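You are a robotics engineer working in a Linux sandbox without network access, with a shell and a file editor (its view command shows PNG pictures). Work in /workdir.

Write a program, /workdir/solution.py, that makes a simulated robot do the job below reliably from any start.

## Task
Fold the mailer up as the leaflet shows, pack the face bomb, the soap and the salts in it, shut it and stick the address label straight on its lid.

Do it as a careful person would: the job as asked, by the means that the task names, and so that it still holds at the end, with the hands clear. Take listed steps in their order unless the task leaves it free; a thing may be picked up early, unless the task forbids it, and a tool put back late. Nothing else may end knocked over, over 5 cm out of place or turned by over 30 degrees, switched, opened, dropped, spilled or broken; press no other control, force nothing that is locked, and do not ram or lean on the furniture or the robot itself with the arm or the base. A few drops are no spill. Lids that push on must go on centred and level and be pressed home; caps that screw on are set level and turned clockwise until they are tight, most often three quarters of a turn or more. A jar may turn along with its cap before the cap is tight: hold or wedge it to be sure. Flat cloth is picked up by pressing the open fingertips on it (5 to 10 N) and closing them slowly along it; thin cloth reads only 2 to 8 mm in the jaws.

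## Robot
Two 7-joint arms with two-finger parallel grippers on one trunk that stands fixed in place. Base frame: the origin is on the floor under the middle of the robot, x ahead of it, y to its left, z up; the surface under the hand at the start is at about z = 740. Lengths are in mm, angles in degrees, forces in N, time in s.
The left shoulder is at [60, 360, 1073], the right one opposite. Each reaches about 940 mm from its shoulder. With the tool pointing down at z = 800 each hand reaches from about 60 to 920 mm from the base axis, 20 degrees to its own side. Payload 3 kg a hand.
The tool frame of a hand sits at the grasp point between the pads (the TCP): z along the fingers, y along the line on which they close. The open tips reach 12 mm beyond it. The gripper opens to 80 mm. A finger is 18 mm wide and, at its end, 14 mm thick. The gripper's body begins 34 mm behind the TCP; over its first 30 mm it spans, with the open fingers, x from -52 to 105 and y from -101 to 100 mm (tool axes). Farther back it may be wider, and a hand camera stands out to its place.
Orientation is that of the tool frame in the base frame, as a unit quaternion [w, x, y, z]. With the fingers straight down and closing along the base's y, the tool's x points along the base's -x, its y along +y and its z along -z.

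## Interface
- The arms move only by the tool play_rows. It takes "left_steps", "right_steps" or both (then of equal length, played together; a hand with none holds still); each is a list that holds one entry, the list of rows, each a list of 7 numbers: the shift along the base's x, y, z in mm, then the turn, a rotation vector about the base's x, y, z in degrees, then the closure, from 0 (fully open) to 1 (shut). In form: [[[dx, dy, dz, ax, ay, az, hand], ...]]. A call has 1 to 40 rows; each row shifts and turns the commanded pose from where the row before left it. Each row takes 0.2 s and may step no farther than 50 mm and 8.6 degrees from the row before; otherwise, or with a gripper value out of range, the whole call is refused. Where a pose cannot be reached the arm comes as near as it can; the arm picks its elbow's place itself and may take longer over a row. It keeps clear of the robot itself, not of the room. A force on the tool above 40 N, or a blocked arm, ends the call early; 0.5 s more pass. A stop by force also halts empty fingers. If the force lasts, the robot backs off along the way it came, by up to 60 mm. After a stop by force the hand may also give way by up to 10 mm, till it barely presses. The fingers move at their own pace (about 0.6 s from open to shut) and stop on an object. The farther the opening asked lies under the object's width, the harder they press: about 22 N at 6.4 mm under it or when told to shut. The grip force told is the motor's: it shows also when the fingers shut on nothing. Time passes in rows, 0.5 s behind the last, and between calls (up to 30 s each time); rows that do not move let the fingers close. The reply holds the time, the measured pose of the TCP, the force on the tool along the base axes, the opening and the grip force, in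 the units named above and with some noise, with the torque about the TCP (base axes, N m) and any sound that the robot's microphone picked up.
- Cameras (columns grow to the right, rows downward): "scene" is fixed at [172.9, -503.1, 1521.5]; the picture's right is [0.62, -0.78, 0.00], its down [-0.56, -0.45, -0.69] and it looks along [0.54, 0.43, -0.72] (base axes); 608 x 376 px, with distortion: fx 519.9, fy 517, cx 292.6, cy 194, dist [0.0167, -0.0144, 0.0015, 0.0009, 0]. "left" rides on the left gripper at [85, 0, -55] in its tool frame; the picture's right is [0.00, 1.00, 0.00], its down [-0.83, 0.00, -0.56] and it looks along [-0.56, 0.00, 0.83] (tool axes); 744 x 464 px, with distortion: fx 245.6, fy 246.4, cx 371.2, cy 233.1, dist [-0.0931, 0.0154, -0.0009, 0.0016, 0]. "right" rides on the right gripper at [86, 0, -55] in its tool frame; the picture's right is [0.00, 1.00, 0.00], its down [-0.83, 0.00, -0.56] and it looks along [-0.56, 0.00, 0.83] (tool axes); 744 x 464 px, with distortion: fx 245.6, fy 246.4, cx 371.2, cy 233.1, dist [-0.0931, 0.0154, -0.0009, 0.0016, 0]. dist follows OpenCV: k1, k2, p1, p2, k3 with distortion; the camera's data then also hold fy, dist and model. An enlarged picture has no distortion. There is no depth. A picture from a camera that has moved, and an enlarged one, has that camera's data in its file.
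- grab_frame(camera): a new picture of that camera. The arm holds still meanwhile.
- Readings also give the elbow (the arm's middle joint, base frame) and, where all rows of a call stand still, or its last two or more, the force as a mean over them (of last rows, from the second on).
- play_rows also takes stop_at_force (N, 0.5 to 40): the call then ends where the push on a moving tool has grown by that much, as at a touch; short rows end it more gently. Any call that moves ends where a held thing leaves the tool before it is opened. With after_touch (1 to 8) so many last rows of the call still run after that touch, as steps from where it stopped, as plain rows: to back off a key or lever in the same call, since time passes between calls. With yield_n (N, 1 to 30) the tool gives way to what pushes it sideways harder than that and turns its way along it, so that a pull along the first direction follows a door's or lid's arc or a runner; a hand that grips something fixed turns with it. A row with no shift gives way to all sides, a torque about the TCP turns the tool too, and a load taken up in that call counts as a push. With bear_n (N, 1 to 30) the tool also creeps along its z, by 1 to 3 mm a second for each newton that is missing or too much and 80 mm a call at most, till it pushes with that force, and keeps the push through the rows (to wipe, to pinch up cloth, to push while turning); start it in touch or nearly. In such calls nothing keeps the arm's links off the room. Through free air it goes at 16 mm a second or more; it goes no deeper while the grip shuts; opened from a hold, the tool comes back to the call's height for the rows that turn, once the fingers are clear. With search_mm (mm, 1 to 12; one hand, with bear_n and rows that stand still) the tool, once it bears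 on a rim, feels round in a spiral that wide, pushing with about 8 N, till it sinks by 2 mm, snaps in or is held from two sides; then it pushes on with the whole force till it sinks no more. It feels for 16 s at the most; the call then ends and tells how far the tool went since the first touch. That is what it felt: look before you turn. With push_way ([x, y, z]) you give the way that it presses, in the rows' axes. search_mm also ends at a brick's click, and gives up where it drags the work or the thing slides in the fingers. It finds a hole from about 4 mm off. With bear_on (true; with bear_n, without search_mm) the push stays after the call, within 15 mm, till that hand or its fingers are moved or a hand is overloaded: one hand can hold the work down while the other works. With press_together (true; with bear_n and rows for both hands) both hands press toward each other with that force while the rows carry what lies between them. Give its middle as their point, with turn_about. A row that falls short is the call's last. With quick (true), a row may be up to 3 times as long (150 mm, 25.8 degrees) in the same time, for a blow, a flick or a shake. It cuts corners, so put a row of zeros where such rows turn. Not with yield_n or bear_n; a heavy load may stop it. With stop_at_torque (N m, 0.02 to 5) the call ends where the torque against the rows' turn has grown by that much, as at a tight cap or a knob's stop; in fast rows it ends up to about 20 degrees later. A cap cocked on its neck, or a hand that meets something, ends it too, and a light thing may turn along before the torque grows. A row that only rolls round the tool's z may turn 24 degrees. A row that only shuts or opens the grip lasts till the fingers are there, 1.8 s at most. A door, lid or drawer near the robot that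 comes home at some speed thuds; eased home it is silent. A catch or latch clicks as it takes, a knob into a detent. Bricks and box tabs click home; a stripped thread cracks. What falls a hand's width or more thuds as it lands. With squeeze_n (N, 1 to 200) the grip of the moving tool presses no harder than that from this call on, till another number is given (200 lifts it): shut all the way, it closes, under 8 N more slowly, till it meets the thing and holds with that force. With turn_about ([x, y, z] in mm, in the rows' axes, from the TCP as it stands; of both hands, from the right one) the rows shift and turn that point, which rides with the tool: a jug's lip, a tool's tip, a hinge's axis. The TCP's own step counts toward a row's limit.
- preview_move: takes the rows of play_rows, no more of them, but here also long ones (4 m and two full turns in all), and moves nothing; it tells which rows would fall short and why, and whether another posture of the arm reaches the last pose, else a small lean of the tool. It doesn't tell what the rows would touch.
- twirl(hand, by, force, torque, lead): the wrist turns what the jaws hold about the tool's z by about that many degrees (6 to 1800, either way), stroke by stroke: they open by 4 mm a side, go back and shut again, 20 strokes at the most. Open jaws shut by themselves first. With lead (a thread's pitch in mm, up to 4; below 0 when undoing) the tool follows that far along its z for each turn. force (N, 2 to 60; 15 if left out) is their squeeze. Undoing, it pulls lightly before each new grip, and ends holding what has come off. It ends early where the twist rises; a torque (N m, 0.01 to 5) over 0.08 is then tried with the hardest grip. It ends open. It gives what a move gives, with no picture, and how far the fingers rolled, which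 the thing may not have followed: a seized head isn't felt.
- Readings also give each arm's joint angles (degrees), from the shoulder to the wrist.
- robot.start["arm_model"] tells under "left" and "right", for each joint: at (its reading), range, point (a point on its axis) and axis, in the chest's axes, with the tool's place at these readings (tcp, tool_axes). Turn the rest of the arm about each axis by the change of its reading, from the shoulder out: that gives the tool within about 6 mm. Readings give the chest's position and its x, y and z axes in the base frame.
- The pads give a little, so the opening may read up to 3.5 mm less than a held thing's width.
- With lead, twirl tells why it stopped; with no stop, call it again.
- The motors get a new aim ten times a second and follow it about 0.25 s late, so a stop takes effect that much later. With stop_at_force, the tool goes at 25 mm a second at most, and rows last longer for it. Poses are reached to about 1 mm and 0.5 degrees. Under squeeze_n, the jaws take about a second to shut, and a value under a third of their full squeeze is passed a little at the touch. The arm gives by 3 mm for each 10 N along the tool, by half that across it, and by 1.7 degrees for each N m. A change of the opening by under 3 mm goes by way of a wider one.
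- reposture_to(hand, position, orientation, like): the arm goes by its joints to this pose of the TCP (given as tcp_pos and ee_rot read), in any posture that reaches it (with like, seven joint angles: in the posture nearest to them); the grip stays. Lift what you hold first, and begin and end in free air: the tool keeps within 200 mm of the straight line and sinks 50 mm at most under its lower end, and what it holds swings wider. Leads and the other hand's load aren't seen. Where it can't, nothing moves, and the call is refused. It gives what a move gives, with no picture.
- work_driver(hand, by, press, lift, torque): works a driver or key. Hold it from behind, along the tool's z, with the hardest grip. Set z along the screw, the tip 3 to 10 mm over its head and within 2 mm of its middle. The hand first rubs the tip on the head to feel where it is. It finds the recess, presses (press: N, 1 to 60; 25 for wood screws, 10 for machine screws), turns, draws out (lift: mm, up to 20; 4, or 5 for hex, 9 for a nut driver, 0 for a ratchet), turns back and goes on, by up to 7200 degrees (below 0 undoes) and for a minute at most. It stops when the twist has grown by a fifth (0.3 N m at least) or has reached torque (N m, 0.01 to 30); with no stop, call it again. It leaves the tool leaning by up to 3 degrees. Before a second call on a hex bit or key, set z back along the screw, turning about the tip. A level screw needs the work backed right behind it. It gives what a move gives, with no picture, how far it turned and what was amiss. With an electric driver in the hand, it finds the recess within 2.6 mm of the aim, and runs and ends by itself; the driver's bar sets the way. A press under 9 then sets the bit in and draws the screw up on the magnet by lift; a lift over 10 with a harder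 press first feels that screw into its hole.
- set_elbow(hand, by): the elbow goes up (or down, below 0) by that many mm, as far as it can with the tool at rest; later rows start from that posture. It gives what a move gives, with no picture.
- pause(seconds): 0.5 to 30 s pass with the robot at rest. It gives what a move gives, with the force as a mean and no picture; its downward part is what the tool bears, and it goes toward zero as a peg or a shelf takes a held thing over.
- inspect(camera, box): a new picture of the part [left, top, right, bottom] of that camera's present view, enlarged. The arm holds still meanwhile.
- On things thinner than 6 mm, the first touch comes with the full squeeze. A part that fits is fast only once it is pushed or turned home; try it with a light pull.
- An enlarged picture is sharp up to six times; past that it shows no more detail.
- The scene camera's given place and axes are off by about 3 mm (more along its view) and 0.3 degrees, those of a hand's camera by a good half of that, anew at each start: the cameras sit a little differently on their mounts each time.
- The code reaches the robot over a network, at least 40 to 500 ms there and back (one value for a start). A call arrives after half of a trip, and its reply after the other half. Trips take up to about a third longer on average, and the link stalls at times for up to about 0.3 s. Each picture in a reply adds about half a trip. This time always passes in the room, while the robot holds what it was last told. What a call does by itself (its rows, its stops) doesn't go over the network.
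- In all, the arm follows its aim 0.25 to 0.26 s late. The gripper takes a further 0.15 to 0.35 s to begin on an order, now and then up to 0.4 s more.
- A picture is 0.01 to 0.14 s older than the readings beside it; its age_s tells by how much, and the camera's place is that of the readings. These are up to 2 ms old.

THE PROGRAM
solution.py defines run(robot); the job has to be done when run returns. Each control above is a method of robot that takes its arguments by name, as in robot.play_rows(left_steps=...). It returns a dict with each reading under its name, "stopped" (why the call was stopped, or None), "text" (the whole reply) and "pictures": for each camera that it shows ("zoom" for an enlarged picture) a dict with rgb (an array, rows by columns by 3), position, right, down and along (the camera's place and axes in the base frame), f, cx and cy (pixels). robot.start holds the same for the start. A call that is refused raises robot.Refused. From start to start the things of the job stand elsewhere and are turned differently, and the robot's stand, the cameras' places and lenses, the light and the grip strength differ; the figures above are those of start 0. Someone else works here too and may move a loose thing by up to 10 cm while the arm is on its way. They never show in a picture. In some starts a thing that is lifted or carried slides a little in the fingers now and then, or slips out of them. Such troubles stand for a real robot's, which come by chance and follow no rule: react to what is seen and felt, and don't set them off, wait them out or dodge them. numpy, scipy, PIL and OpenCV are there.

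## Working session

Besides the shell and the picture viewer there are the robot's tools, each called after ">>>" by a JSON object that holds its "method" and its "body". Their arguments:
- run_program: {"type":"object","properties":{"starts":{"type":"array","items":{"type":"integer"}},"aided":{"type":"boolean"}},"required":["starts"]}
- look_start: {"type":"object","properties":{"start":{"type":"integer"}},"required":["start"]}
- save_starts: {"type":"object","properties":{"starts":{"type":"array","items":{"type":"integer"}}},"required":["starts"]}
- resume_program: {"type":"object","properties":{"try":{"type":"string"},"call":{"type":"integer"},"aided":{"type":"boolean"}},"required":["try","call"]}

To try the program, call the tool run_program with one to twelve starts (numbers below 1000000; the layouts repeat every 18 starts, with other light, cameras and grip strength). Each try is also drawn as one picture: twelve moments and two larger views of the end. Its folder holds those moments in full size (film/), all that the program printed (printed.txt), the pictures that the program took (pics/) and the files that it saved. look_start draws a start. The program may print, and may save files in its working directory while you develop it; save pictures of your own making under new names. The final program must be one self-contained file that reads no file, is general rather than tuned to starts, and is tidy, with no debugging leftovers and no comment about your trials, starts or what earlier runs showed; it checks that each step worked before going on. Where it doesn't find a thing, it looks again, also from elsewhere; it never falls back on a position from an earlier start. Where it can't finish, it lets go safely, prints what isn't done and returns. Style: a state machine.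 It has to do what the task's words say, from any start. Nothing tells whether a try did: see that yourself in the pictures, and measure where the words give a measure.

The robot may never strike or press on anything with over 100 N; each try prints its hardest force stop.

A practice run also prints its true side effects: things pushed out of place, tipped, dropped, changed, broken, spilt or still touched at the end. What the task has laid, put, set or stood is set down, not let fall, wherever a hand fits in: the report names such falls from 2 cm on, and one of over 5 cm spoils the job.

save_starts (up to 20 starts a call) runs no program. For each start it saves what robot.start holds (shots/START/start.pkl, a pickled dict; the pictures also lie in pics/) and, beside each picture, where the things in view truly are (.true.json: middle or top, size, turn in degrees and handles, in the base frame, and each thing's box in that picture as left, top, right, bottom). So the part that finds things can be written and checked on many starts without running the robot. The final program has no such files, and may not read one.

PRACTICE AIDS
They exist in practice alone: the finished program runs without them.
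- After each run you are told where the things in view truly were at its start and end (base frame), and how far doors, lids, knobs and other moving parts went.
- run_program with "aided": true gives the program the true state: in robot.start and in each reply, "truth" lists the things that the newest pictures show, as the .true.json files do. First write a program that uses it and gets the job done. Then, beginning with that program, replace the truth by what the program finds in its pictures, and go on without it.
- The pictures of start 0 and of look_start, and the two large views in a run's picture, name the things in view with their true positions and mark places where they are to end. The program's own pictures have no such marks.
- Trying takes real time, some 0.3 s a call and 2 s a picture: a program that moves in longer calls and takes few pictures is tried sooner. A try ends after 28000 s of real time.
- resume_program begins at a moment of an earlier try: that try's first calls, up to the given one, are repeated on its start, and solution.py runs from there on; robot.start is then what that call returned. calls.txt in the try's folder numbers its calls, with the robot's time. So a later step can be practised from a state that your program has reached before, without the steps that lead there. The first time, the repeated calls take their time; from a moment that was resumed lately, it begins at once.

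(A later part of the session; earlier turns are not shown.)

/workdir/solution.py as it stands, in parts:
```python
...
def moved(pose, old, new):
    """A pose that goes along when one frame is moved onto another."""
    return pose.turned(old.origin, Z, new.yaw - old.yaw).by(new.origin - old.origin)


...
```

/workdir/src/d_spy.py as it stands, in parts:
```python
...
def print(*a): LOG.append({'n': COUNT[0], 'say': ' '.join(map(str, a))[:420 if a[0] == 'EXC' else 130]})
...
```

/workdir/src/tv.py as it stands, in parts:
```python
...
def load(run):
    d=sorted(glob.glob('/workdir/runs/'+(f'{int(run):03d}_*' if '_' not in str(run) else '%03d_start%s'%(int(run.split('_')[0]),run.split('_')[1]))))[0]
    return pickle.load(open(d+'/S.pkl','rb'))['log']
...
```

View /workdir/pics/m.png

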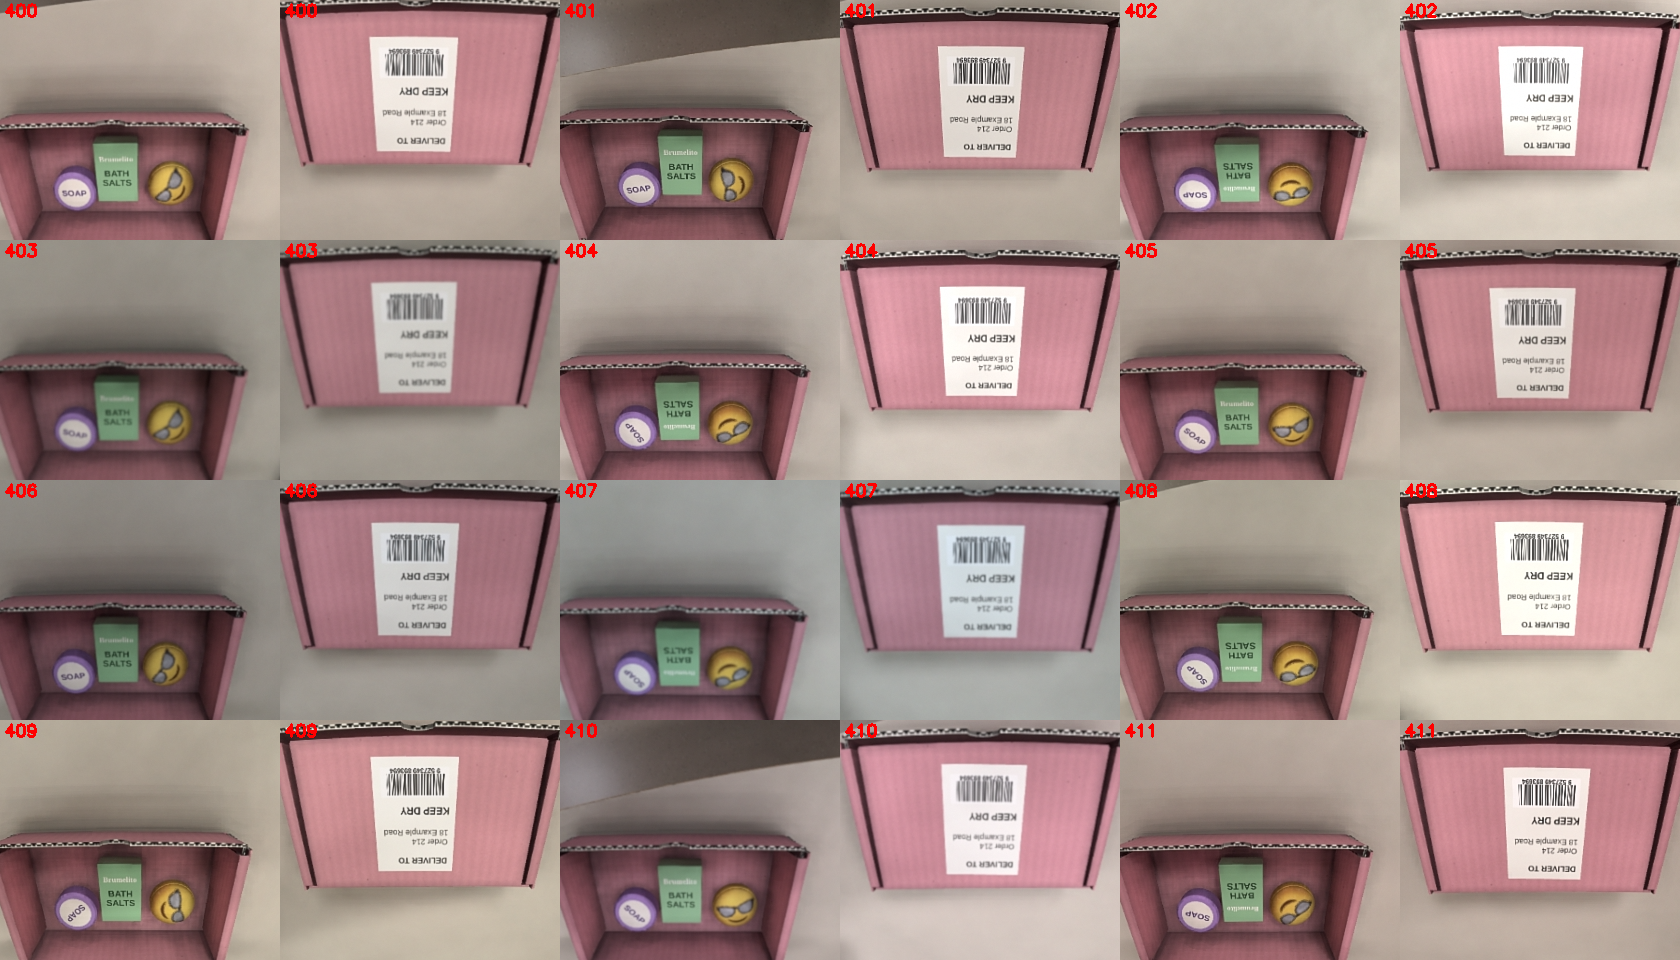

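View /workdir/runs/089_start405/film.png

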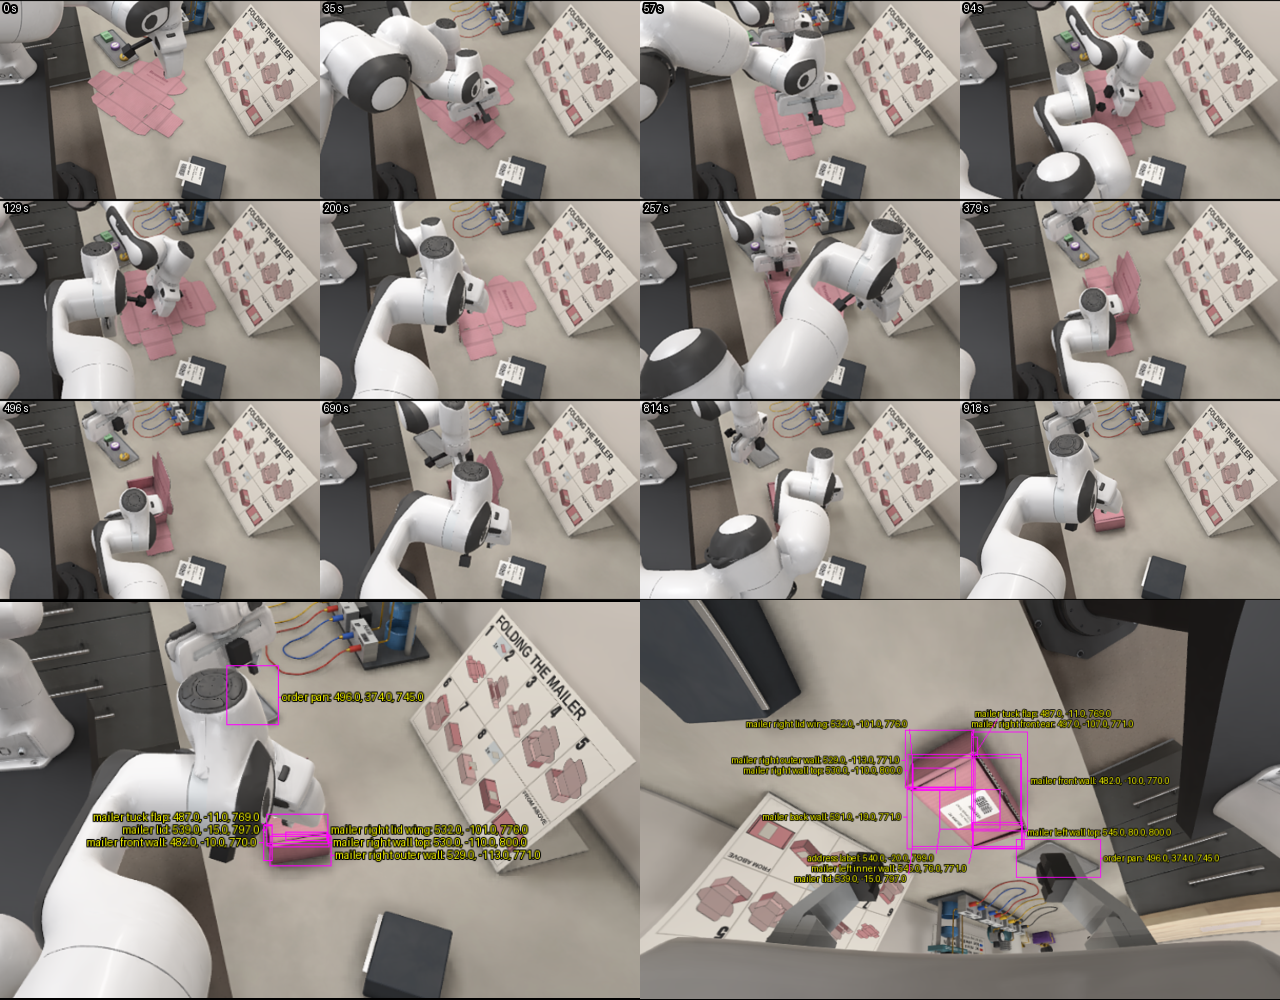

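```bash
cd /workdir && ls runs/089_start405; head -3 runs/089_start405/calls.txt | cut -c1-250; for d in runs/089_*; do echo "== $d"; grep -i "stop\|left the\|thud" $d/calls.txt | grep -vi "as was asked\|stop_at_force" | cut -c1-220; done
```

```text
calls.txt
film
film.png
pics
printed.txt
solution.py
1 2.6 s play_rows
2 2.8 s grab_frame
3 3.3 s grab_frame
== runs/089_start400
== runs/089_start401
== runs/089_start402
== runs/089_start403
== runs/089_start404
== runs/089_start405
== runs/089_start406
== runs/089_start407
== runs/089_start408
== runs/089_start409
== runs/089_start410
== runs/089_start411
```

>>> {"method": "run_program", "body": {"starts": [412,413,414,415,416,417]}}

```text
start 412: the program ran to its end; ended at 898 s after 403 calls; force stops 0; side effects: none; picture: runs/090_start412/film.png
truly, at the start (base frame, mm): mailer middle [684.0, 9.0, 741.0], turned 92.0 degrees; face bomb middle [809.0, 278.0, 756.0], turned 23.0 degrees; mailer inside top [680.0, 9.0, 743.0], turned 92.0 degrees; soap middle [725.0, 290.0, 754.0], turned 81.0 degrees; salts middle [641.0, 303.0, 755.0], turned 81.0 degrees; address label middle [626.0, -350.0, 815.0], turned -111.0 degrees; mailer left lid wing middle [523.0, -105.0, 741.0], turned to 0.0 degrees (shut 90.0, open 0.0); mailer left back ear middle [607.0, -112.0, 741.0], turned to 0.0 degrees (shut 90.0, open 0.0); mailer lid middle [519.0, 3.0, 741.0], turned to -0.0 degrees (shut 90.0, open 0.0); mailer tuck flap middle [442.0, 0.0, 741.0], turned to -0.0 degrees (shut 90.0, open 0.0); mailer left wall top middle [690.0, -150.0, 741.0], turned to 0.0 degrees (shut 90.0, open 0.0); mailer left inner wall middle [691.0, -182.0, 741.0], turned to 0.0 degrees (shut 90.0, open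 0.0); mailer left outer wall middle [688.0, -118.0, 741.0], turned to -0.0 degrees (shut 90.0, open 0.0); mailer back wall middle [601.0, 6.0, 741.0], turned to -0.0 degrees (shut 90.0, open 0.0); label feeder middle [666.0, -365.0, 777.0], turned -111.0 degrees; mailer right lid wing middle [515.0, 111.0, 741.0], turned to 0.0 degrees (shut 90.0, open 0.0)
truly, at the end (base frame, mm): address label middle [538.0, -20.0, 799.0], turned -94.0 degrees; mailer right wall top middle [529.0, -113.0, 800.0], turned to 87.2 degrees (shut 90.0, open 0.0); mailer left wall top middle [545.0, 77.0, 800.0], turned to 87.7 degrees (shut 90.0, open 0.0); mailer right front ear middle [497.0, -110.0, 771.0], turned to 89.4 degrees (shut 90.0, open 0.0); mailer left front ear middle [513.0, 80.0, 771.0], turned to 89.4 degrees (shut 90.0, open 0.0); mailer right lid wing middle [531.0, -104.0, 776.0], turned to 91.2 degrees (shut 90.0, open 0.0); mailer left lid wing middle [545.0, 69.0, 776.0], turned to 90.2 degrees (shut 90.0, open 0.0); mailer right outer wall middle [529.0, -116.0, 771.0], turned to 89.5 degrees (shut 90.0, open 0.0); mailer left outer wall middle [545.0, 80.0, 771.0], turned to 89.5 degrees (shut 90.0, open 0.0); mailer right inner wall middle [530.0, -109.0, 771.0], turned to 92.1 degrees (shut 90.0, open 0.0); mailer left inner wall middle [545.0, 73.0, 771.0], turned to 91.6 degrees (shut 90.0, open 0.0); mailer lid middle [538.0, -18.0, 797.0], turned to 91.4 degrees (shut 90.0, open 0.0); mailer front wall middle [481.0, -13.0, 770.0], turned to 85.6 degrees (shut 90.0, open 0.0); mailer tuck flap middle [486.0, -14.0, 769.0], turned to 88.0 degrees (shut 90.0, open 0.0); mailer back wall middle [590.0, -22.0, 771.0], turned to 91.1 degrees (shut 90.0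, open 0.0); label feeder middle [666.0, -365.0, 777.0], turned -111.0 degrees
truly, parts that move: mailer left lid wing turns from 90 (shut) to 0 (open) degrees: 0 at the start, 0 to 156 on the way, 90.2 at the end; mailer left back ear turns from 90 (shut) to 0 (open) degrees: 0 at the start, -24.9 to 150.8 on the way, 89.5 at the end; mailer lid turns from 90 (shut) to 0 (open) degrees: -0 at the start, -33 to 91.4 on the way, 91.4 at the end; mailer tuck flap turns from 90 (shut) to 0 (open) degrees: -0 at the start, -0 to 116.5 on the way, 88 at the end; mailer left wall top turns from 90 (shut) to 0 (open) degrees: 0 at the start, -0.8 to 91.8 on the way, 87.7 at the end; mailer left inner wall turns from 90 (shut) to 0 (open) degrees: 0 at the start, 0 to 109.3 on the way, 91.6 at the end; mailer left outer wall turns from 90 (shut) to 0 (open) degrees: -0 at the start, -0.1 to 90.4 on the way, 89.5 at the end; mailer back wall turns from 90 (shut) to 0 (open) degrees: -0 at the start, -0.1 to 146.6 on the way, 91.1 at the end

start 413: the program ran to its end; ended at 958 s after 364 calls; force stops 0; side effects: none; picture: runs/090_start413/film.png
truly, at the start (base frame, mm): mailer middle [548.0, -18.0, 741.0], turned -97.0 degrees; face bomb middle [472.0, 265.0, 756.0], turned -139.0 degrees; mailer inside top [552.0, -18.0, 743.0], turned -97.0 degrees; soap middle [556.0, 279.0, 754.0], turned -81.0 degrees; salts middle [640.0, 292.0, 755.0], turned -81.0 degrees; address label middle [600.0, -459.0, 815.0], turned -70.0 degrees; mailer right wall top middle [530.0, -176.0, 741.0], turned to 0.0 degrees (shut 90.0, open 0.0); mailer right inner wall middle [526.0, -208.0, 741.0], turned to 0.0 degrees (shut 90.0, open 0.0); mailer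 right outer wall middle [534.0, -144.0, 741.0], turned to -0.0 degrees (shut 90.0, open 0.0); mailer right front ear middle [453.0, -126.0, 741.0], turned to -0.0 degrees (shut 90.0, open 0.0); mailer right back ear middle [616.0, -145.0, 741.0], turned to 0.0 degrees (shut 90.0, open 0.0); order pan middle [556.0, 279.0, 745.0], turned -81.0 degrees; mailer left inner wall middle [570.0, 173.0, 741.0], turned to 0.0 degrees (shut 90.0, open 0.0); mailer front wall middle [466.0, -8.0, 741.0], turned to 0.0 degrees (shut 90.0, open 0.0); mailer right lid wing middle [700.0, -144.0, 741.0], turned to 0.0 degrees (shut 90.0, open 0.0); mailer left wall top middle [567.0, 141.0, 741.0], turned to 0.0 degrees (shut 90.0, open 0.0)
truly, at the end (base frame, mm): address label middle [542.0, -26.0, 799.0], turned -95.0 degrees; mailer right wall top middle [532.0, -121.0, 800.0], turned to 86.6 degrees (shut 90.0, open 0.0); mailer left wall top middle [548.0, 69.0, 800.0], turned to 86.6 degrees (shut 90.0, open 0.0); mailer right front ear middle [500.0, -118.0, 771.0], turned to 89.4 degrees (shut 90.0, open 0.0); mailer left front ear middle [516.0, 72.0, 771.0], turned to 89.4 degrees (shut 90.0, open 0.0); mailer right lid wing middle [533.0, -111.0, 776.0], turned to 92.9 degrees (shut 90.0, open 0.0); mailer left lid wing middle [548.0, 60.0, 776.0], turned to 92.5 degrees (shut 90.0, open 0.0); mailer right outer wall middle [532.0, -124.0, 771.0], turned to 89.5 degrees (shut 90.0, open 0.0); mailer left outer wall middle [549.0, 72.0, 771.0], turned to 89.5 degrees (shut 90.0, open 0.0); mailer right inner wall middle [532.0, -117.0, 771.0], turned to 92.7 degrees (shut 90.0, open 0.0); mailer left inner wall middle [548.0, 65.0, 771.0], turned to 92.7 degrees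 (shut 90.0, open 0.0); mailer lid middle [541.0, -26.0, 797.0], turned to 91.2 degrees (shut 90.0, open 0.0); mailer front wall middle [484.0, -21.0, 770.0], turned to 85.7 degrees (shut 90.0, open 0.0); mailer tuck flap middle [489.0, -21.0, 769.0], turned to 88.2 degrees (shut 90.0, open 0.0); mailer back wall middle [593.0, -30.0, 771.0], turned to 91.3 degrees (shut 90.0, open 0.0); order pan middle [556.0, 279.0, 745.0], turned -81.0 degrees
truly, parts that move: mailer right wall top turns from 90 (shut) to 0 (open) degrees: 0 at the start, 0 to 96 on the way, 86.6 at the end; mailer right inner wall turns from 90 (shut) to 0 (open) degrees: 0 at the start, 0 to 108.7 on the way, 92.7 at the end; mailer right outer wall turns from 90 (shut) to 0 (open) degrees: -0 at the start, -0 to 90.5 on the way, 89.5 at the end; mailer right front ear turns from 90 (shut) to 0 (open) degrees: -0 at the start, -25.5 to 154 on the way, 89.4 at the end; mailer right back ear turns from 90 (shut) to 0 (open) degrees: 0 at the start, -10.4 to 146.7 on the way, 89.5 at the end; mailer left inner wall turns from 90 (shut) to 0 (open) degrees: 0 at the start, 0 to 108.8 on the way, 92.7 at the end; mailer front wall turns from 90 (shut) to 0 (open) degrees: 0 at the start, 0 to 145.5 on the way, 85.7 at the end; mailer right lid wing turns from 90 (shut) to 0 (open) degrees: 0 at the start, 0 to 159.3 on the way, 92.9 at the end

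start 414: the program ran to its end; ended at 983 s after 412 calls; force stops 2, the hardest at 40 N; side effects: none; picture: runs/090_start414/film.png
truly, at the start (base frame, mm): mailer middle [547.0, -43.0, 741.0], turned -97.0 degrees; face bomb middle [840.0, 215.0, 756.0], turned 36.0 degrees; mailer inside top [551.0, -44.0, 743.0], turned -97.0 degrees; soap middle [755.0, 209.0, 754.0], turned 94.0 degrees; salts middle [670.0, 203.0, 755.0], turned 94.0 degrees; address label middle [653.0, -374.0, 815.0], turned -83.0 degrees; mailer right outer wall middle [532.0, -170.0, 741.0], turned to -0.0 degrees (shut 90.0, open 0.0); mailer right back ear middle [614.0, -170.0, 741.0], turned to 0.0 degrees (shut 90.0, open 0.0); mailer right wall top middle [528.0, -202.0, 741.0], turned to 0.0 degrees (shut 90.0, open 0.0); mailer right inner wall middle [525.0, -234.0, 741.0], turned to 0.0 degrees (shut 90.0, open 0.0); mailer right front ear middle [452.0, -152.0, 741.0], turned to -0.0 degrees (shut 90.0, open 0.0); mailer right lid wing middle [698.0, -169.0, 741.0], turned to 0.0 degrees (shut 90.0, open 0.0); mailer back wall middle [629.0, -53.0, 741.0], turned to -0.0 degrees (shut 90.0, open 0.0); mailer left inner wall middle [568.0, 147.0, 741.0], turned to 0.0 degrees (shut 90.0, open 0.0); mailer left wall top middle [565.0, 116.0, 741.0], turned to 0.0 degrees (shut 90.0, open 0.0); mailer front wall middle [464.0, -34.0, 741.0], turned to 0.0 degrees (shut 90.0, open 0.0)
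truly, at the end (base frame, mm): address label middle [541.0, -95.0, 799.0], turned -102.0 degrees; mailer left wall top middle [561.0, -1.0, 800.0], turned to 88.1 degrees (shut 90.0, open 0.0); mailer right wall top middle [522.0, -187.0, 800.0], turned to 87.9 degrees (shut 90.0, open 0.0); mailer left front ear middle [529.0, 6.0, 771.0], turned to 89.4 degrees (shut 90.0, open 0.0); mailer right front ear middle [490.0, -181.0, 771.0], turned to 89.4 degrees (shut 90.0, open 0.0); mailer left lid wing middle [559.0, -10.0, 776.0], turned to 92.7 degrees (shut 90.0, open 0.0); mailer right lid wing middle [524.0, -179.0, 776.0], turned to 91.2 degrees (shut 90.0, open 0.0); mailer left outer wall middle [561.0, 2.0, 771.0], turned to 89.5 degrees (shut 90.0, open 0.0); mailer right outer wall middle [521.0, -191.0, 771.0], turned to 89.5 degrees (shut 90.0, open 0.0); mailer left inner wall middle [560.0, -5.0, 771.0], turned to 91.2 degrees (shut 90.0, open 0.0); mailer right inner wall middle [522.0, -184.0, 771.0], turned to 91.4 degrees (shut 90.0, open 0.0); mailer lid middle [541.0, -94.0, 797.0], turned to 91.3 degrees (shut 90.0, open 0.0); mailer front wall middle [486.0, -83.0, 770.0], turned to 85.6 degrees (shut 90.0, open 0.0); mailer tuck flap middle [491.0, -84.0, 769.0], turned to 88.1 degrees (shut 90.0, open 0.0); mailer back wall middle [593.0, -105.0, 771.0], turned to 91.2 degrees (shut 90.0, open 0.0); label feeder middle [696.0, -369.0, 777.0], turned -84.0 degrees
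truly, parts that move: mailer right outer wall turns from 90 (shut) to 0 (open) degrees: -0 at the start, -0 to 90.4 on the way, 89.5 at the end; mailer right back ear turns from 90 (shut) to 0 (open) degrees: 0 at the start, -13 to 144.9 on the way, 89.5 at the end; mailer right wall top turns from 90 (shut) to 0 (open) degrees: 0 at the start, 0 to 96.3 on the way, 87.9 at the end; mailer right inner wall turns from 90 (shut) to 0 (open) degrees: 0 at the start, 0 to 100.1 on the way, 91.4 at the end; mailer right front ear turns from 90 (shut) to 0 (open) degrees: -0 at the start, -27.9 to 155.8 on the way, 89.4 at the end; mailer right lid wing turns from 90 (shut) to 0 (open) degrees: 0 at the start, 0 to 157.6 on the way, 91.2 at the end; mailer back wall turns from 90 (shut) to 0 (open) degrees: -0 at the start, -0 to 147.8 on the way, 91.2 at the end; mailer left inner wall turns from 90 (shut) to 0 (open) degrees: 0 at the start, 0 to 99.1 on the way, 91.2 at the end
front crease: the blank's edge has slipped off the fingers
face bomb: the face bomb has been moved

start 415: the program ran to its end; ended at 945 s after 419 calls; force stops 2, the hardest at 40 N; side effects: none; picture: runs/090_start415/film.png
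truly, at the start (base frame, mm): mailer middle [658.0, 89.0, 741.0], turned 139.0 degrees; face bomb middle [532.0, 411.0, 756.0], turned -154.0 degrees; mailer inside top [655.0, 86.0, 743.0], turned 139.0 degrees; soap middle [617.0, 402.0, 754.0], turned -96.0 degrees; salts middle [702.0, 394.0, 755.0], turned -96.0 degrees; address label middle [618.0, -216.0, 815.0], turned -73.0 degrees; mailer right inner wall middle [514.0, 216.0, 741.0], turned to 0.0 degrees (shut 90.0, open 0.0); mailer tuck flap middle [498.0, -92.0, 741.0], turned to -0.0 degrees (shut 90.0, open 0.0); mailer right lid wing middle [468.0, 37.0, 741.0], turned to 0.0 degrees (shut 90.0, open 0.0); order pan middle [617.0, 402.0, 745.0], turned -96.0 degrees; mailer right wall top middle [538.0, 195.0, 741.0], turned to 0.0 degrees (shut 90.0, open 0.0); mailer lid middle [549.0, -34.0, 741.0], turned to -0.0 degrees (shut 90.0, open 0.0); mailer right outer wall middle [563.0, 174.0, 741.0], turned to -0.0 degrees (shut 90.0, open 0.0); mailer right front ear middle [623.0, 229.0, 741.0], turned to -0.0 degrees (shut 90.0, open 0.0); mailer right back ear middle [515.0, 106.0, 741.0], turned to 0.0 degrees (shut 90.0, open 0.0); mailer back wall middle [603.0, 27.0, 741.0], turned to -0.0 degrees (shut 90.0, open 0.0)
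truly, at the end (base frame, mm): address label middle [523.0, 32.0, 799.0], turned -96.0 degrees; mailer right wall top middle [511.0, -63.0, 800.0], turned to 87.1 degrees (shut 90.0, open 0.0); mailer left wall top middle [530.0, 126.0, 800.0], turned to 85.5 degrees (shut 90.0, open 0.0); mailer right front ear middle [479.0, -60.0, 771.0], turned to 89.4 degrees (shut 90.0, open 0.0); mailer left front ear middle [498.0, 129.0, 771.0], turned to 89.4 degrees (shut 90.0, open 0.0); mailer right lid wing middle [514.0, -54.0, 776.0], turned to 93.7 degrees (shut 90.0, open 0.0); mailer left lid wing middle [531.0, 118.0, 776.0], turned to 88.9 degrees (shut 90.0, open 0.0); mailer right outer wall middle [511.0, -67.0, 771.0], turned to 89.5 degrees (shut 90.0, open 0.0); mailer left outer wall middle [531.0, 129.0, 771.0], turned to 89.5 degrees (shut 90.0, open 0.0); mailer right inner wall middle [511.0, -60.0, 771.0], turned to 92.2 degrees (shut 90.0, open 0.0); mailer left inner wall middle [530.0, 122.0, 772.0], turned to 93.7 degrees (shut 90.0, open 0.0); mailer lid middle [522.0, 31.0, 797.0], turned to 92.1 degrees (shut 90.0, open 0.0); mailer front wall middle [465.0, 37.0, 770.0], turned to 85.5 degrees (shut 90.0, open 0.0); mailer tuck flap middle [470.0, 37.0, 769.0], turned to 87.2 degrees (shut 90.0, open 0.0); mailer back wall middle [574.0, 26.0, 771.0], turned to 90.4 degrees (shut 90.0, open 0.0); label feeder middle [659.0, -203.0, 777.0], turned -73.0 degrees
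truly, parts that move: mailer right inner wall turns from 90 (shut) to 0 (open) degrees: 0 at the start, 0 to 110.2 on the way, 92.2 at the end; mailer tuck flap turns from 90 (shut) to 0 (open) degrees: -0 at the start, -0 to 110.9 on the way, 87.2 at the end; mailer right lid wing turns from 90 (shut) to 0 (open) degrees: 0 at the start, 0 to 160.8 on the way, 93.7 at the end; mailer right wall top turns from 90 (shut) to 0 (open) degrees: 0 at the start, 0 to 93.2 on the way, 87.1 at the end; mailer lid turns from 90 (shut) to 0 (open) degrees: -0 at the start, -33 to 92.1 on the way, 92.1 at the end; mailer right outer wall turns from 90 (shut) to 0 (open) degrees: -0 at the start, -0 to 90.4 on the way, 89.5 at the end; mailer right front ear turns from 90 (shut) to 0 (open) degrees: -0 at the start, -26.9 to 156.5 on the way, 89.4 at the end; mailer right back ear turns from 90 (shut) to 0 (open) degrees: 0 at the start, -10.6 to 146.8 on the way, 89.5 at the end
place blank: the right hand cannot reach

start 416: the program ran to its end; ended at 908 s after 386 calls; force stops 0; side effects: none; picture: runs/090_start416/film.png
truly, at the start (base frame, mm): mailer middle [587.0, -70.0, 741.0], turned -89.0 degrees; face bomb middle [751.0, 298.0, 756.0], turned 121.0 degrees; mailer inside top [591.0, -70.0, 743.0], turned -89.0 degrees; soap middle [749.0, 213.0, 754.0], turned 179.0 degrees; salts middle [747.0, 128.0, 755.0], turned 179.0 degrees; address label middle [622.0, -423.0, 815.0], turned -57.0 degrees; label feeder middle [658.0, -400.0, 777.0], turned -57.0 degrees; mailer right inner wall middle [592.0, -262.0, 741.0], turned to 0.0 degrees (shut 90.0, open 0.0); mailer right wall top middle [591.0, -230.0, 741.0], turned to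 0.0 degrees (shut 90.0, open 0.0); mailer right outer wall middle [590.0, -198.0, 741.0], turned to -0.0 degrees (shut 90.0, open 0.0); order pan middle [749.0, 213.0, 745.0], turned 179.0 degrees; mailer right back ear middle [672.0, -187.0, 741.0], turned to 0.0 degrees (shut 90.0, open 0.0); mailer right front ear middle [509.0, -191.0, 741.0], turned to -0.0 degrees (shut 90.0, open 0.0); mailer left inner wall middle [582.0, 121.0, 741.0], turned to 0.0 degrees (shut 90.0, open 0.0); mailer left wall top middle [583.0, 89.0, 741.0], turned to 0.0 degrees (shut 90.0, open 0.0); mailer left back ear middle [666.0, 50.0, 741.0], turned to 0.0 degrees (shut 90.0, open 0.0)
truly, at the end (base frame, mm): address label middle [544.0, -128.0, 799.0], turned -100.0 degrees; mailer right wall top middle [526.0, -223.0, 800.0], turned to 86.2 degrees (shut 90.0, open 0.0); mailer left wall top middle [557.0, -35.0, 800.0], turned to 87.1 degrees (shut 90.0, open 0.0); mailer right front ear middle [493.0, -217.0, 771.0], turned to 89.4 degrees (shut 90.0, open 0.0); mailer left front ear middle [525.0, -29.0, 771.0], turned to 89.4 degrees (shut 90.0, open 0.0); mailer right lid wing middle [529.0, -213.0, 776.0], turned to 94.3 degrees (shut 90.0, open 0.0); mailer right outer wall middle [525.0, -226.0, 771.0], turned to 89.5 degrees (shut 90.0, open 0.0); mailer left lid wing middle [558.0, -45.0, 776.0], turned to 93.8 degrees (shut 90.0, open 0.0); mailer left outer wall middle [558.0, -31.0, 771.0], turned to 89.5 degrees (shut 90.0, open 0.0); mailer right inner wall middle [526.0, -219.0, 771.0], turned to 93.1 degrees (shut 90.0, open 0.0); mailer left inner wall middle [557.0, -38.0, 771.0], turned to 92.2 degrees (shut 90.0, open 0.0); mailer lid middle [543.0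, -129.0, 797.0], turned to 92.5 degrees (shut 90.0, open 0.0); mailer front wall middle [486.0, -119.0, 770.0], turned to 85.0 degrees (shut 90.0, open 0.0); mailer tuck flap middle [491.0, -120.0, 769.0], turned to 86.7 degrees (shut 90.0, open 0.0); mailer back wall middle [595.0, -138.0, 771.0], turned to 90.0 degrees (shut 90.0, open 0.0); label feeder middle [658.0, -400.0, 777.0], turned -57.0 degrees
truly, parts that move: mailer right inner wall turns from 90 (shut) to 0 (open) degrees: 0 at the start, 0 to 110.1 on the way, 93.1 at the end; mailer right wall top turns from 90 (shut) to 0 (open) degrees: 0 at the start, 0 to 95.2 on the way, 86.2 at the end; mailer right outer wall turns from 90 (shut) to 0 (open) degrees: -0 at the start, -0 to 90.4 on the way, 89.5 at the end; mailer right back ear turns from 90 (shut) to 0 (open) degrees: 0 at the start, -10.8 to 145.5 on the way, 89.5 at the end; mailer right front ear turns from 90 (shut) to 0 (open) degrees: -0 at the start, -25.2 to 154.5 on the way, 89.4 at the end; mailer left inner wall turns from 90 (shut) to 0 (open) degrees: 0 at the start, -0.1 to 109.2 on the way, 92.2 at the end; mailer left wall top turns from 90 (shut) to 0 (open) degrees: 0 at the start, -0.9 to 94.7 on the way, 87.1 at the end; mailer left back ear turns from 90 (shut) to 0 (open) degrees: 0 at the start, -24.3 to 150.4 on the way, 89.5 at the end

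start 417: the program ran to its end; ended at 882 s after 383 calls; force stops 0; side effects: none; picture: runs/090_start417/film.png
truly, at the start (base frame, mm): mailer middle [588.0, -59.0, 741.0], turned -57.0 degrees; face bomb middle [619.0, 423.0, 756.0], turned 99.0 degrees; mailer inside top [591.0, -56.0, 743.0], turned -57.0 degrees; soap middle [586.0, 345.0, 754.0], turned 157.0 degrees; salts middle [552.0, 267.0, 755.0], turned 157.0 degrees; address label middle [654.0, -380.0, 815.0], turned -117.0 degrees; order pan middle [586.0, 345.0, 745.0], turned 157.0 degrees; mailer left inner wall middle [483.0, 102.0, 741.0], turned to 0.0 degrees (shut 90.0, open 0.0); mailer front wall middle [519.0, -104.0, 741.0], turned to 0.0 degrees (shut 90.0, open 0.0); mailer right front ear middle [585.0, -203.0, 741.0], turned to -0.0 degrees (shut 90.0, open 0.0); mailer left wall top middle [500.0, 75.0, 741.0], turned to 0.0 degrees (shut 90.0, open 0.0); mailer left back ear middle [591.0, 85.0, 741.0], turned to 0.0 degrees (shut 90.0, open 0.0); mailer left outer wall middle [518.0, 48.0, 741.0], turned to -0.0 degrees (shut 90.0, open 0.0); mailer right outer wall middle [658.0, -165.0, 741.0], turned to -0.0 degrees (shut 90.0, open 0.0); mailer right wall top middle [676.0, -192.0, 741.0], turned to 0.0 degrees (shut 90.0, open 0.0); mailer left front ear middle [455.0, -4.0, 741.0], turned to -0.0 degrees (shut 90.0, open 0.0)
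truly, at the end (base frame, mm): address label middle [534.0, -32.0, 799.0], turned -97.0 degrees; mailer left wall top middle [544.0, 63.0, 800.0], turned to 85.6 degrees (shut 90.0, open 0.0); mailer right wall top middle [523.0, -127.0, 800.0], turned to 87.0 degrees (shut 90.0, open 0.0); mailer right front ear middle [490.0, -123.0, 771.0], turned to 89.4 degrees (shut 90.0, open 0.0); mailer left front ear middle [512.0, 66.0, 771.0], turned to 89.4 degrees (shut 90.0, open 0.0); mailer left lid wing middle [544.0, 54.0, 776.0], turned to 92.0 degrees (shut 90.0, open 0.0); mailer right lid wing middle [524.0, -117.0, 776.0], turned to 93.3 degrees (shut 90.0, open 0.0); mailer left outer wall middle [545.0, 66.0, 771.0], turned to 89.5 degrees (shut 90.0, open 0.0); mailer right outer wall middle [522.0, -130.0, 771.0], turned to 89.5 degrees (shut 90.0, open 0.0); mailer left inner wall middle [544.0, 59.0, 772.0], turned to 93.7 degrees (shut 90.0, open 0.0); mailer right inner wall middle [523.0, -123.0, 771.0], turned to 92.3 degrees (shut 90.0, open 0.0); mailer lid middle [534.0, -32.0, 797.0], turned to 91.2 degrees (shut 90.0, open 0.0); mailer front wall middle [478.0, -26.0, 770.0], turned to 85.6 degrees (shut 90.0, open 0.0); mailer tuck flap middle [482.0, -26.0, 769.0], turned to 88.2 degrees (shut 90.0, open 0.0); mailer back wall middle [587.0, -38.0, 771.0], turned to 91.3 degrees (shut 90.0, open 0.0); order pan middle [586.0, 345.0, 745.0], turned 157.0 degrees
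truly, parts that move: mailer left inner wall turns from 90 (shut) to 0 (open) degrees: 0 at the start, 0 to 111.4 on the way, 93.7 at the end; mailer front wall turns from 90 (shut) to 0 (open) degrees: 0 at the start, 0 to 145.9 on the way, 85.6 at the end; mailer right front ear turns from 90 (shut) to 0 (open) degrees: -0 at the start, -26.7 to 150.6 on the way, 89.4 at the end; mailer left wall top turns from 90 (shut) to 0 (open) degrees: 0 at the start, -0.8 to 93.1 on the way, 85.6 at the end; mailer left back ear turns from 90 (shut) to 0 (open) degrees: 0 at the start, -24.9 to 152.4 on the way, 89.5 at the end; mailer left outer wall turns from 90 (shut) to 0 (open) degrees: -0 at the start, -0.1 to 90.4 on the way, 89.5 at the end; mailer right outer wall turns from 90 (shut) to 0 (open) degrees: -0 at the start, -0 to 90.4 on the way, 89.5 at the end; mailer right wall top turns from 90 (shut) to 0 (open) degrees: 0 at the start, 0 to 93 on the way, 87 at the end
soap: the soap has been moved
```

```bash
cd /workdir; ./chk 90; python3 - <<'E'
import glob,json,cv2,numpy as np
rows=[]
for d in ['089_start402','090_start414','090_start417']:
    js=[(f,json.load(open(f))) for f in sorted(glob.glob('runs/'+d+'/pics/*_left.json'))]
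    c=[(f,j) for f,j in js if j['position'][1]>120 and j['position'][2]<970 and int(f.split('/')[-1].split('_')[0])>0]
    print(d,[(f.split('/')[-1][:3],[round(x) for x in j['position']]) for f,j in c][-16:])
E
python3 - <<'E'
import numpy as np
# label (x,y,yaw), lid (x,y), right wall top, left wall top
D={400:((541,-29,-96),(539,-27),(529,-122),(549,68)),401:((549,-89,-99),(547,-89),(533,-183),(561,5)),402:((543,-78,-97),(543,-80),(530,-174),(552,15)),
403:((535,-36,-97),(534,-36),(522,-130),(545,59)),404:((534,3,-95),(534,2),(525,-93),(541,97)),405:((540,-20,-95),(539,-15),(530,-110),(545,80)),
406:((539,-14,-95),(538,-13),(529,-108),(543,82)),407:((534,-6,-94),(533,-8),(525,-102),(538,88)),408:((543,-110,-101),(543,-111),(526,-205),(559,-17)),
409:((535,-123,-104),(537,-120),(514,-213),(559,-28)),410:((546,-120,-102),(545,-120),(527,-213),(563,-26)),411:((542,-13,-96),(541,-15),(532,-110),(548,80)),
412:((538,-20,-94),(538,-18),(529,-113),(545,77)),413:((542,-26,-95),(541,-26),(532,-121),(548,69)),414:((541,-95,-102),(541,-94),(522,-187),(561,-1)),
415:((523,32,-96),(522,31),(511,-63),(530,126)),416:((544,-128,-100),(543,-129),(526,-223),(557,-35)),417:((534,-32,-97),(534,-32),(523,-127),(544,63))}
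for k,(l,lid,r,lf) in D.items():
    yaw=np.degrees(np.arctan2(r[1]-lf[1],r[0]-lf[0])); print(k,round(np.hypot(l[0]-lid[0],l[1]-lid[1]),1),round(l[2]-yaw,1),end=' | ')
E
cmp solution.py final_v2.py && cmp solution.py runs/090_start417/solution.py && echo same
```

```text
089_start402 [('012', [538, 138, 958]), ('029', [612, 136, 948]), ('039', [594, 139, 944]), ('207', [572, 189, 833]), ('284', [414, 200, 947]), ('286', [336, 203, 831]), ('303', [414, 202, 946]), ('305', [442, 188, 946]), ('307', [391, 122, 829]), ('324', [499, 202, 960]), ('326', [416, 202, 827]), ('343', [584, 203, 963]), ('345', [506, 201, 851])]
090_start414 [('010', [468, 136, 956]), ('013', [592, 207, 958]), ('017', [715, 136, 957]), ('022', [590, 132, 799]), ('028', [591, 141, 944]), ('038', [591, 142, 946]), ('231', [596, 192, 831]), ('289', [705, 233, 945]), ('291', [745, 214, 828]), ('307', [704, 234, 948]), ('309', [702, 227, 948]), ('311', [715, 210, 830]), ('329', [705, 215, 959]), ('331', [661, 207, 827]), ('349', [654, 198, 964]), ('351', [577, 193, 850])]
090_start417 [('227', [498, 141, 800]), ('233', [498, 141, 800]), ('247', [498, 141, 800]), ('253', [498, 141, 799]), ('261', [606, 421, 950]), ('263', [543, 375, 832]), ('267', [444, 140, 885]), ('280', [571, 341, 960]), ('282', [493, 318, 827]), ('295', [573, 346, 960]), ('298', [592, 369, 960]), ('300', [511, 369, 826]), ('304', [441, 141, 878]), ('316', [536, 266, 962]), ('318', [517, 179, 853]), ('323', [453, 138, 896])]
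400 2.8 0.0 | 401 2.0 -0.5 | 402 2.0 -0.4 | 403 1.0 -0.1 | 404 1.0 -0.2 | 405 5.1 -0.5 | 406 1.4 -0.8 | 407 2.2 -0.1 | 408 1.0 -1.0 | 409 3.6 -0.3 | 410 1.0 -1.1 | 411 2.2 -1.2 | 412 2.0 0.8 | 413 1.0 -0.2 | 414 1.0 -0.2 | 415 1.4 -0.3 | 416 1.4 -0.6 | 417 0.0 -0.7 | same
```

View /workdir/pics/m.png

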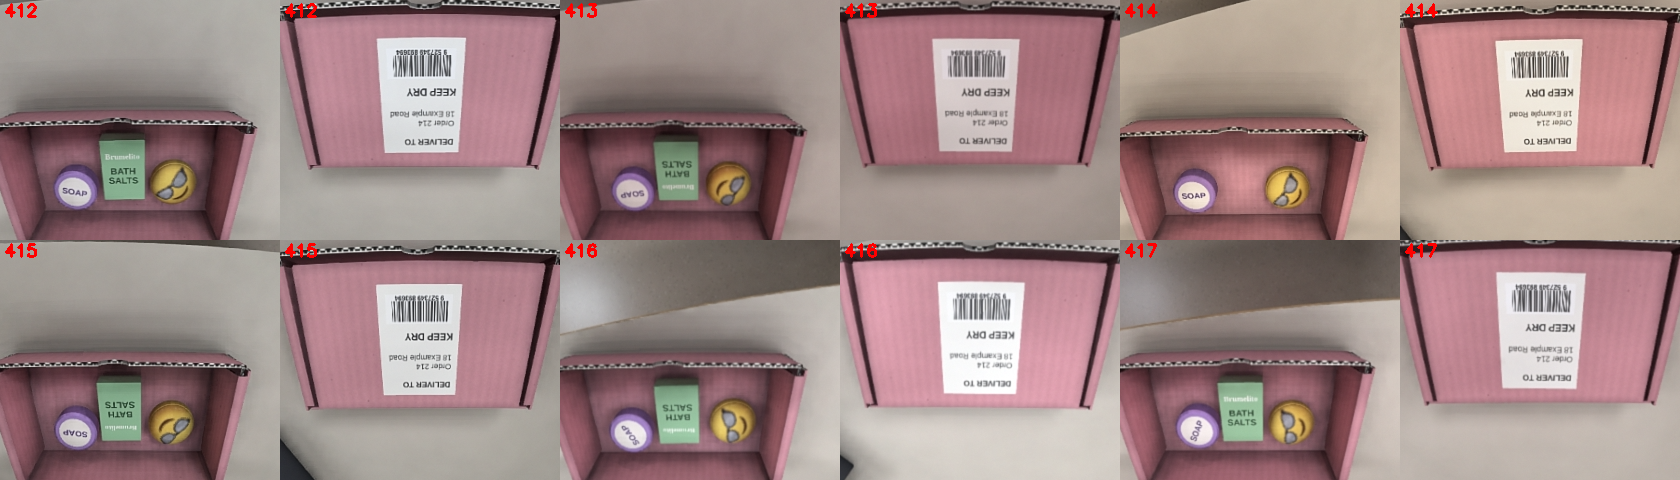

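```bash
cd /workdir && sed -n 340,375p runs/090_start414/calls.txt | tr '\n' ';'; python3 - <<'E'
import glob,json,cv2,numpy as np
d='runs/090_start414'
ims=[]
for f in sorted(glob.glob(d+'/pics/*.json')):
    n=int(f.split('/')[-1].split('_')[0])
    if 338<=n<=385 and 'true' not in f:
        j=json.load(open(f)); print(f.split('/')[-1],[round(x,1) for x in j['position']])
        im=cv2.resize(cv2.imread(f[:-4]+'png'),(496,309)); cv2.putText(im,f.split('/')[-1][:-5],(4,16),0,.55,(0,0,255),2); ims.append(im)
ims=ims[:20]
cols=4; out=np.zeros((309*-(-len(ims)//cols),496*cols,3),np.uint8)
for k,i in enumerate(ims): out[k//cols*309:][:309,k%cols*496:][:,:496]=i
cv2.imwrite('pics/m414.png',out)
E
```

```text
340 834.7 s play_rows;341 838.0 s play_rows;342 841.0 s play_rows;343 842.8 s play_rows;344 843.1 s grab_frame;345 843.5 s grab_frame;346 850.0 s play_rows;347 852.3 s play_rows;348 854.7 s play_rows;349 856.7 s play_rows;350 857.9 s play_rows;351 859.3 s play_rows;352 860.7 s play_rows;353 862.1 s play_rows;354 863.4 s play_rows;355 864.6 s play_rows;356 865.8 s play_rows;357 869.4 s play_rows;358 871.4 s play_rows;359 873.4 s play_rows;360 875.2 s play_rows;361 877.0 s play_rows;362 878.8 s play_rows;363 883.0 s play_rows;364 884.9 s play_rows;365 886.0 s reposture_to;366 886.2 s grab_frame;367 886.7 s grab_frame;368 890.4 s play_rows;369 892.9 s play_rows;370 894.7 s play_rows;371 897.1 s play_rows;372 898.1 s reposture_to;373 898.4 s grab_frame;374 899.0 s grab_frame;375 901.9 s play_rows;341_left.json [442.8, -49.8, 977.1]
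344_left.json [471.4, 161.6, 1017.8]
345_right.json [378.7, -291.8, 1021.6]
349_left.json [653.5, 198.4, 963.7]
351_left.json [577.4, 193.3, 850.3]
355_left.json [472.3, 85.3, 896.5]
356_right.json [400.4, -428.5, 1008.7]
361_left.json [445.0, -52.9, 973.4]
365_left.json [470.3, 159.8, 1016.9]
366_right.json [392.1, -159.4, 803.9]
373_left.json [471.8, 158.2, 1018.1]
374_right.json [392.5, -158.9, 803.7]
377_left.json [473.2, 155.5, 1018.6]
378_right.json [379.7, -299.9, 1019.8]
381_left.json [429.4, 25.1, 802.1]
382_right.json [378.9, -298.2, 1018.8]
```

View /workdir/pics/m414.png

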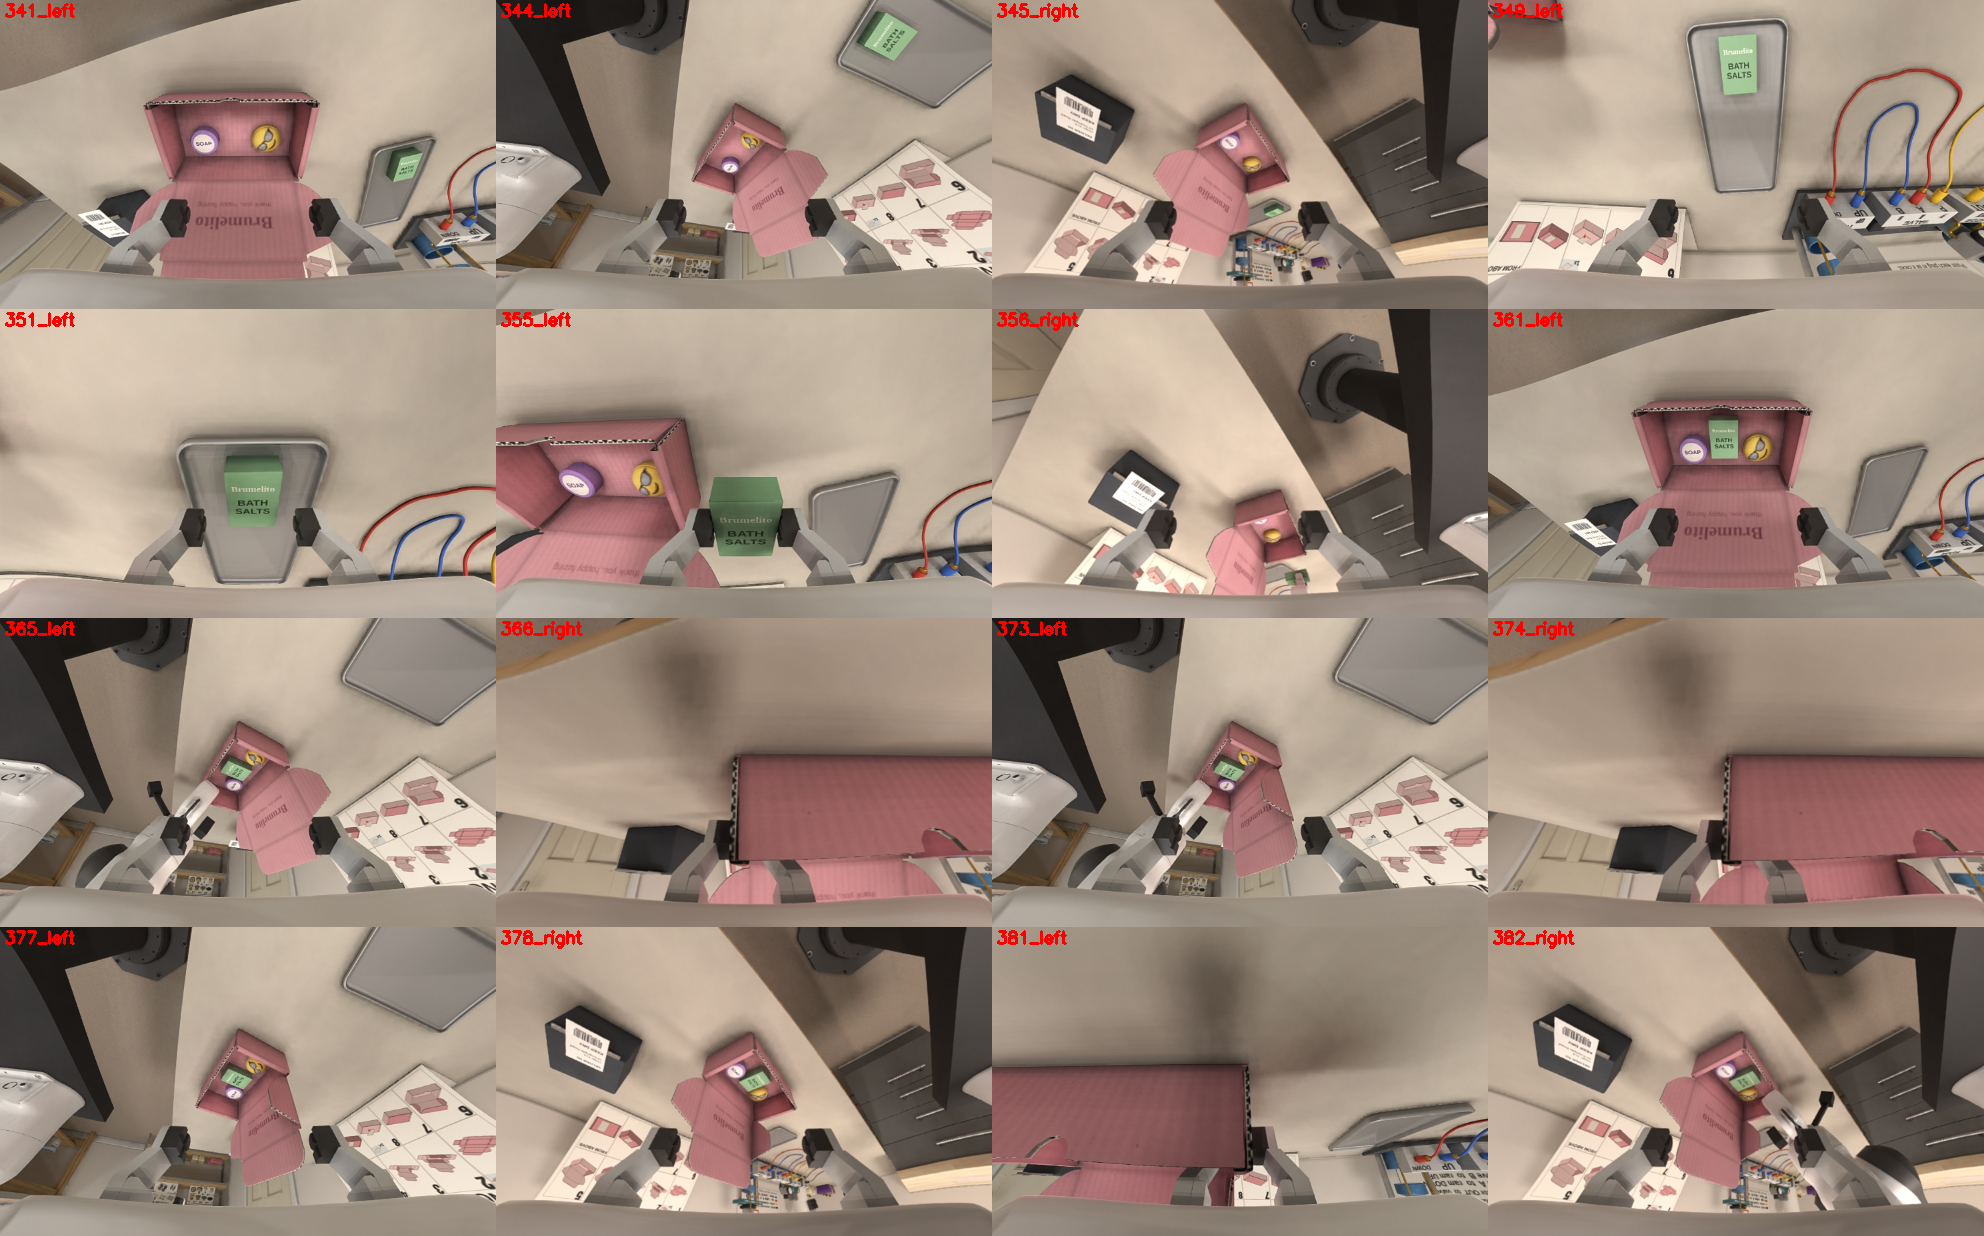

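```bash
cd /workdir && python3 - <<'E'
import cv2,numpy as np
rows=[]
for d,ns in [('089_start402',(284,286,303)),('090_start414',(289,291,307)),('090_start417',(280,282,295))]:
    r=[]
    for n in ns:
        im=cv2.imread(f'runs/{d}/pics/{n:03d}_left.png')[:400,172:572].copy(); cv2.putText(im,f'{d[-3:]} {n}',(4,16),0,.55,(0,0,255),2); r.append(cv2.resize(im,(300,300)))
    rows.append(np.hstack(r))
cv2.imwrite('pics/moved.png',np.vstack(rows))
E
cmp solution.py runs/090_start417/solution.py && echo "solution.py is the file that was run"
```

```text
solution.py is the file that was run
```

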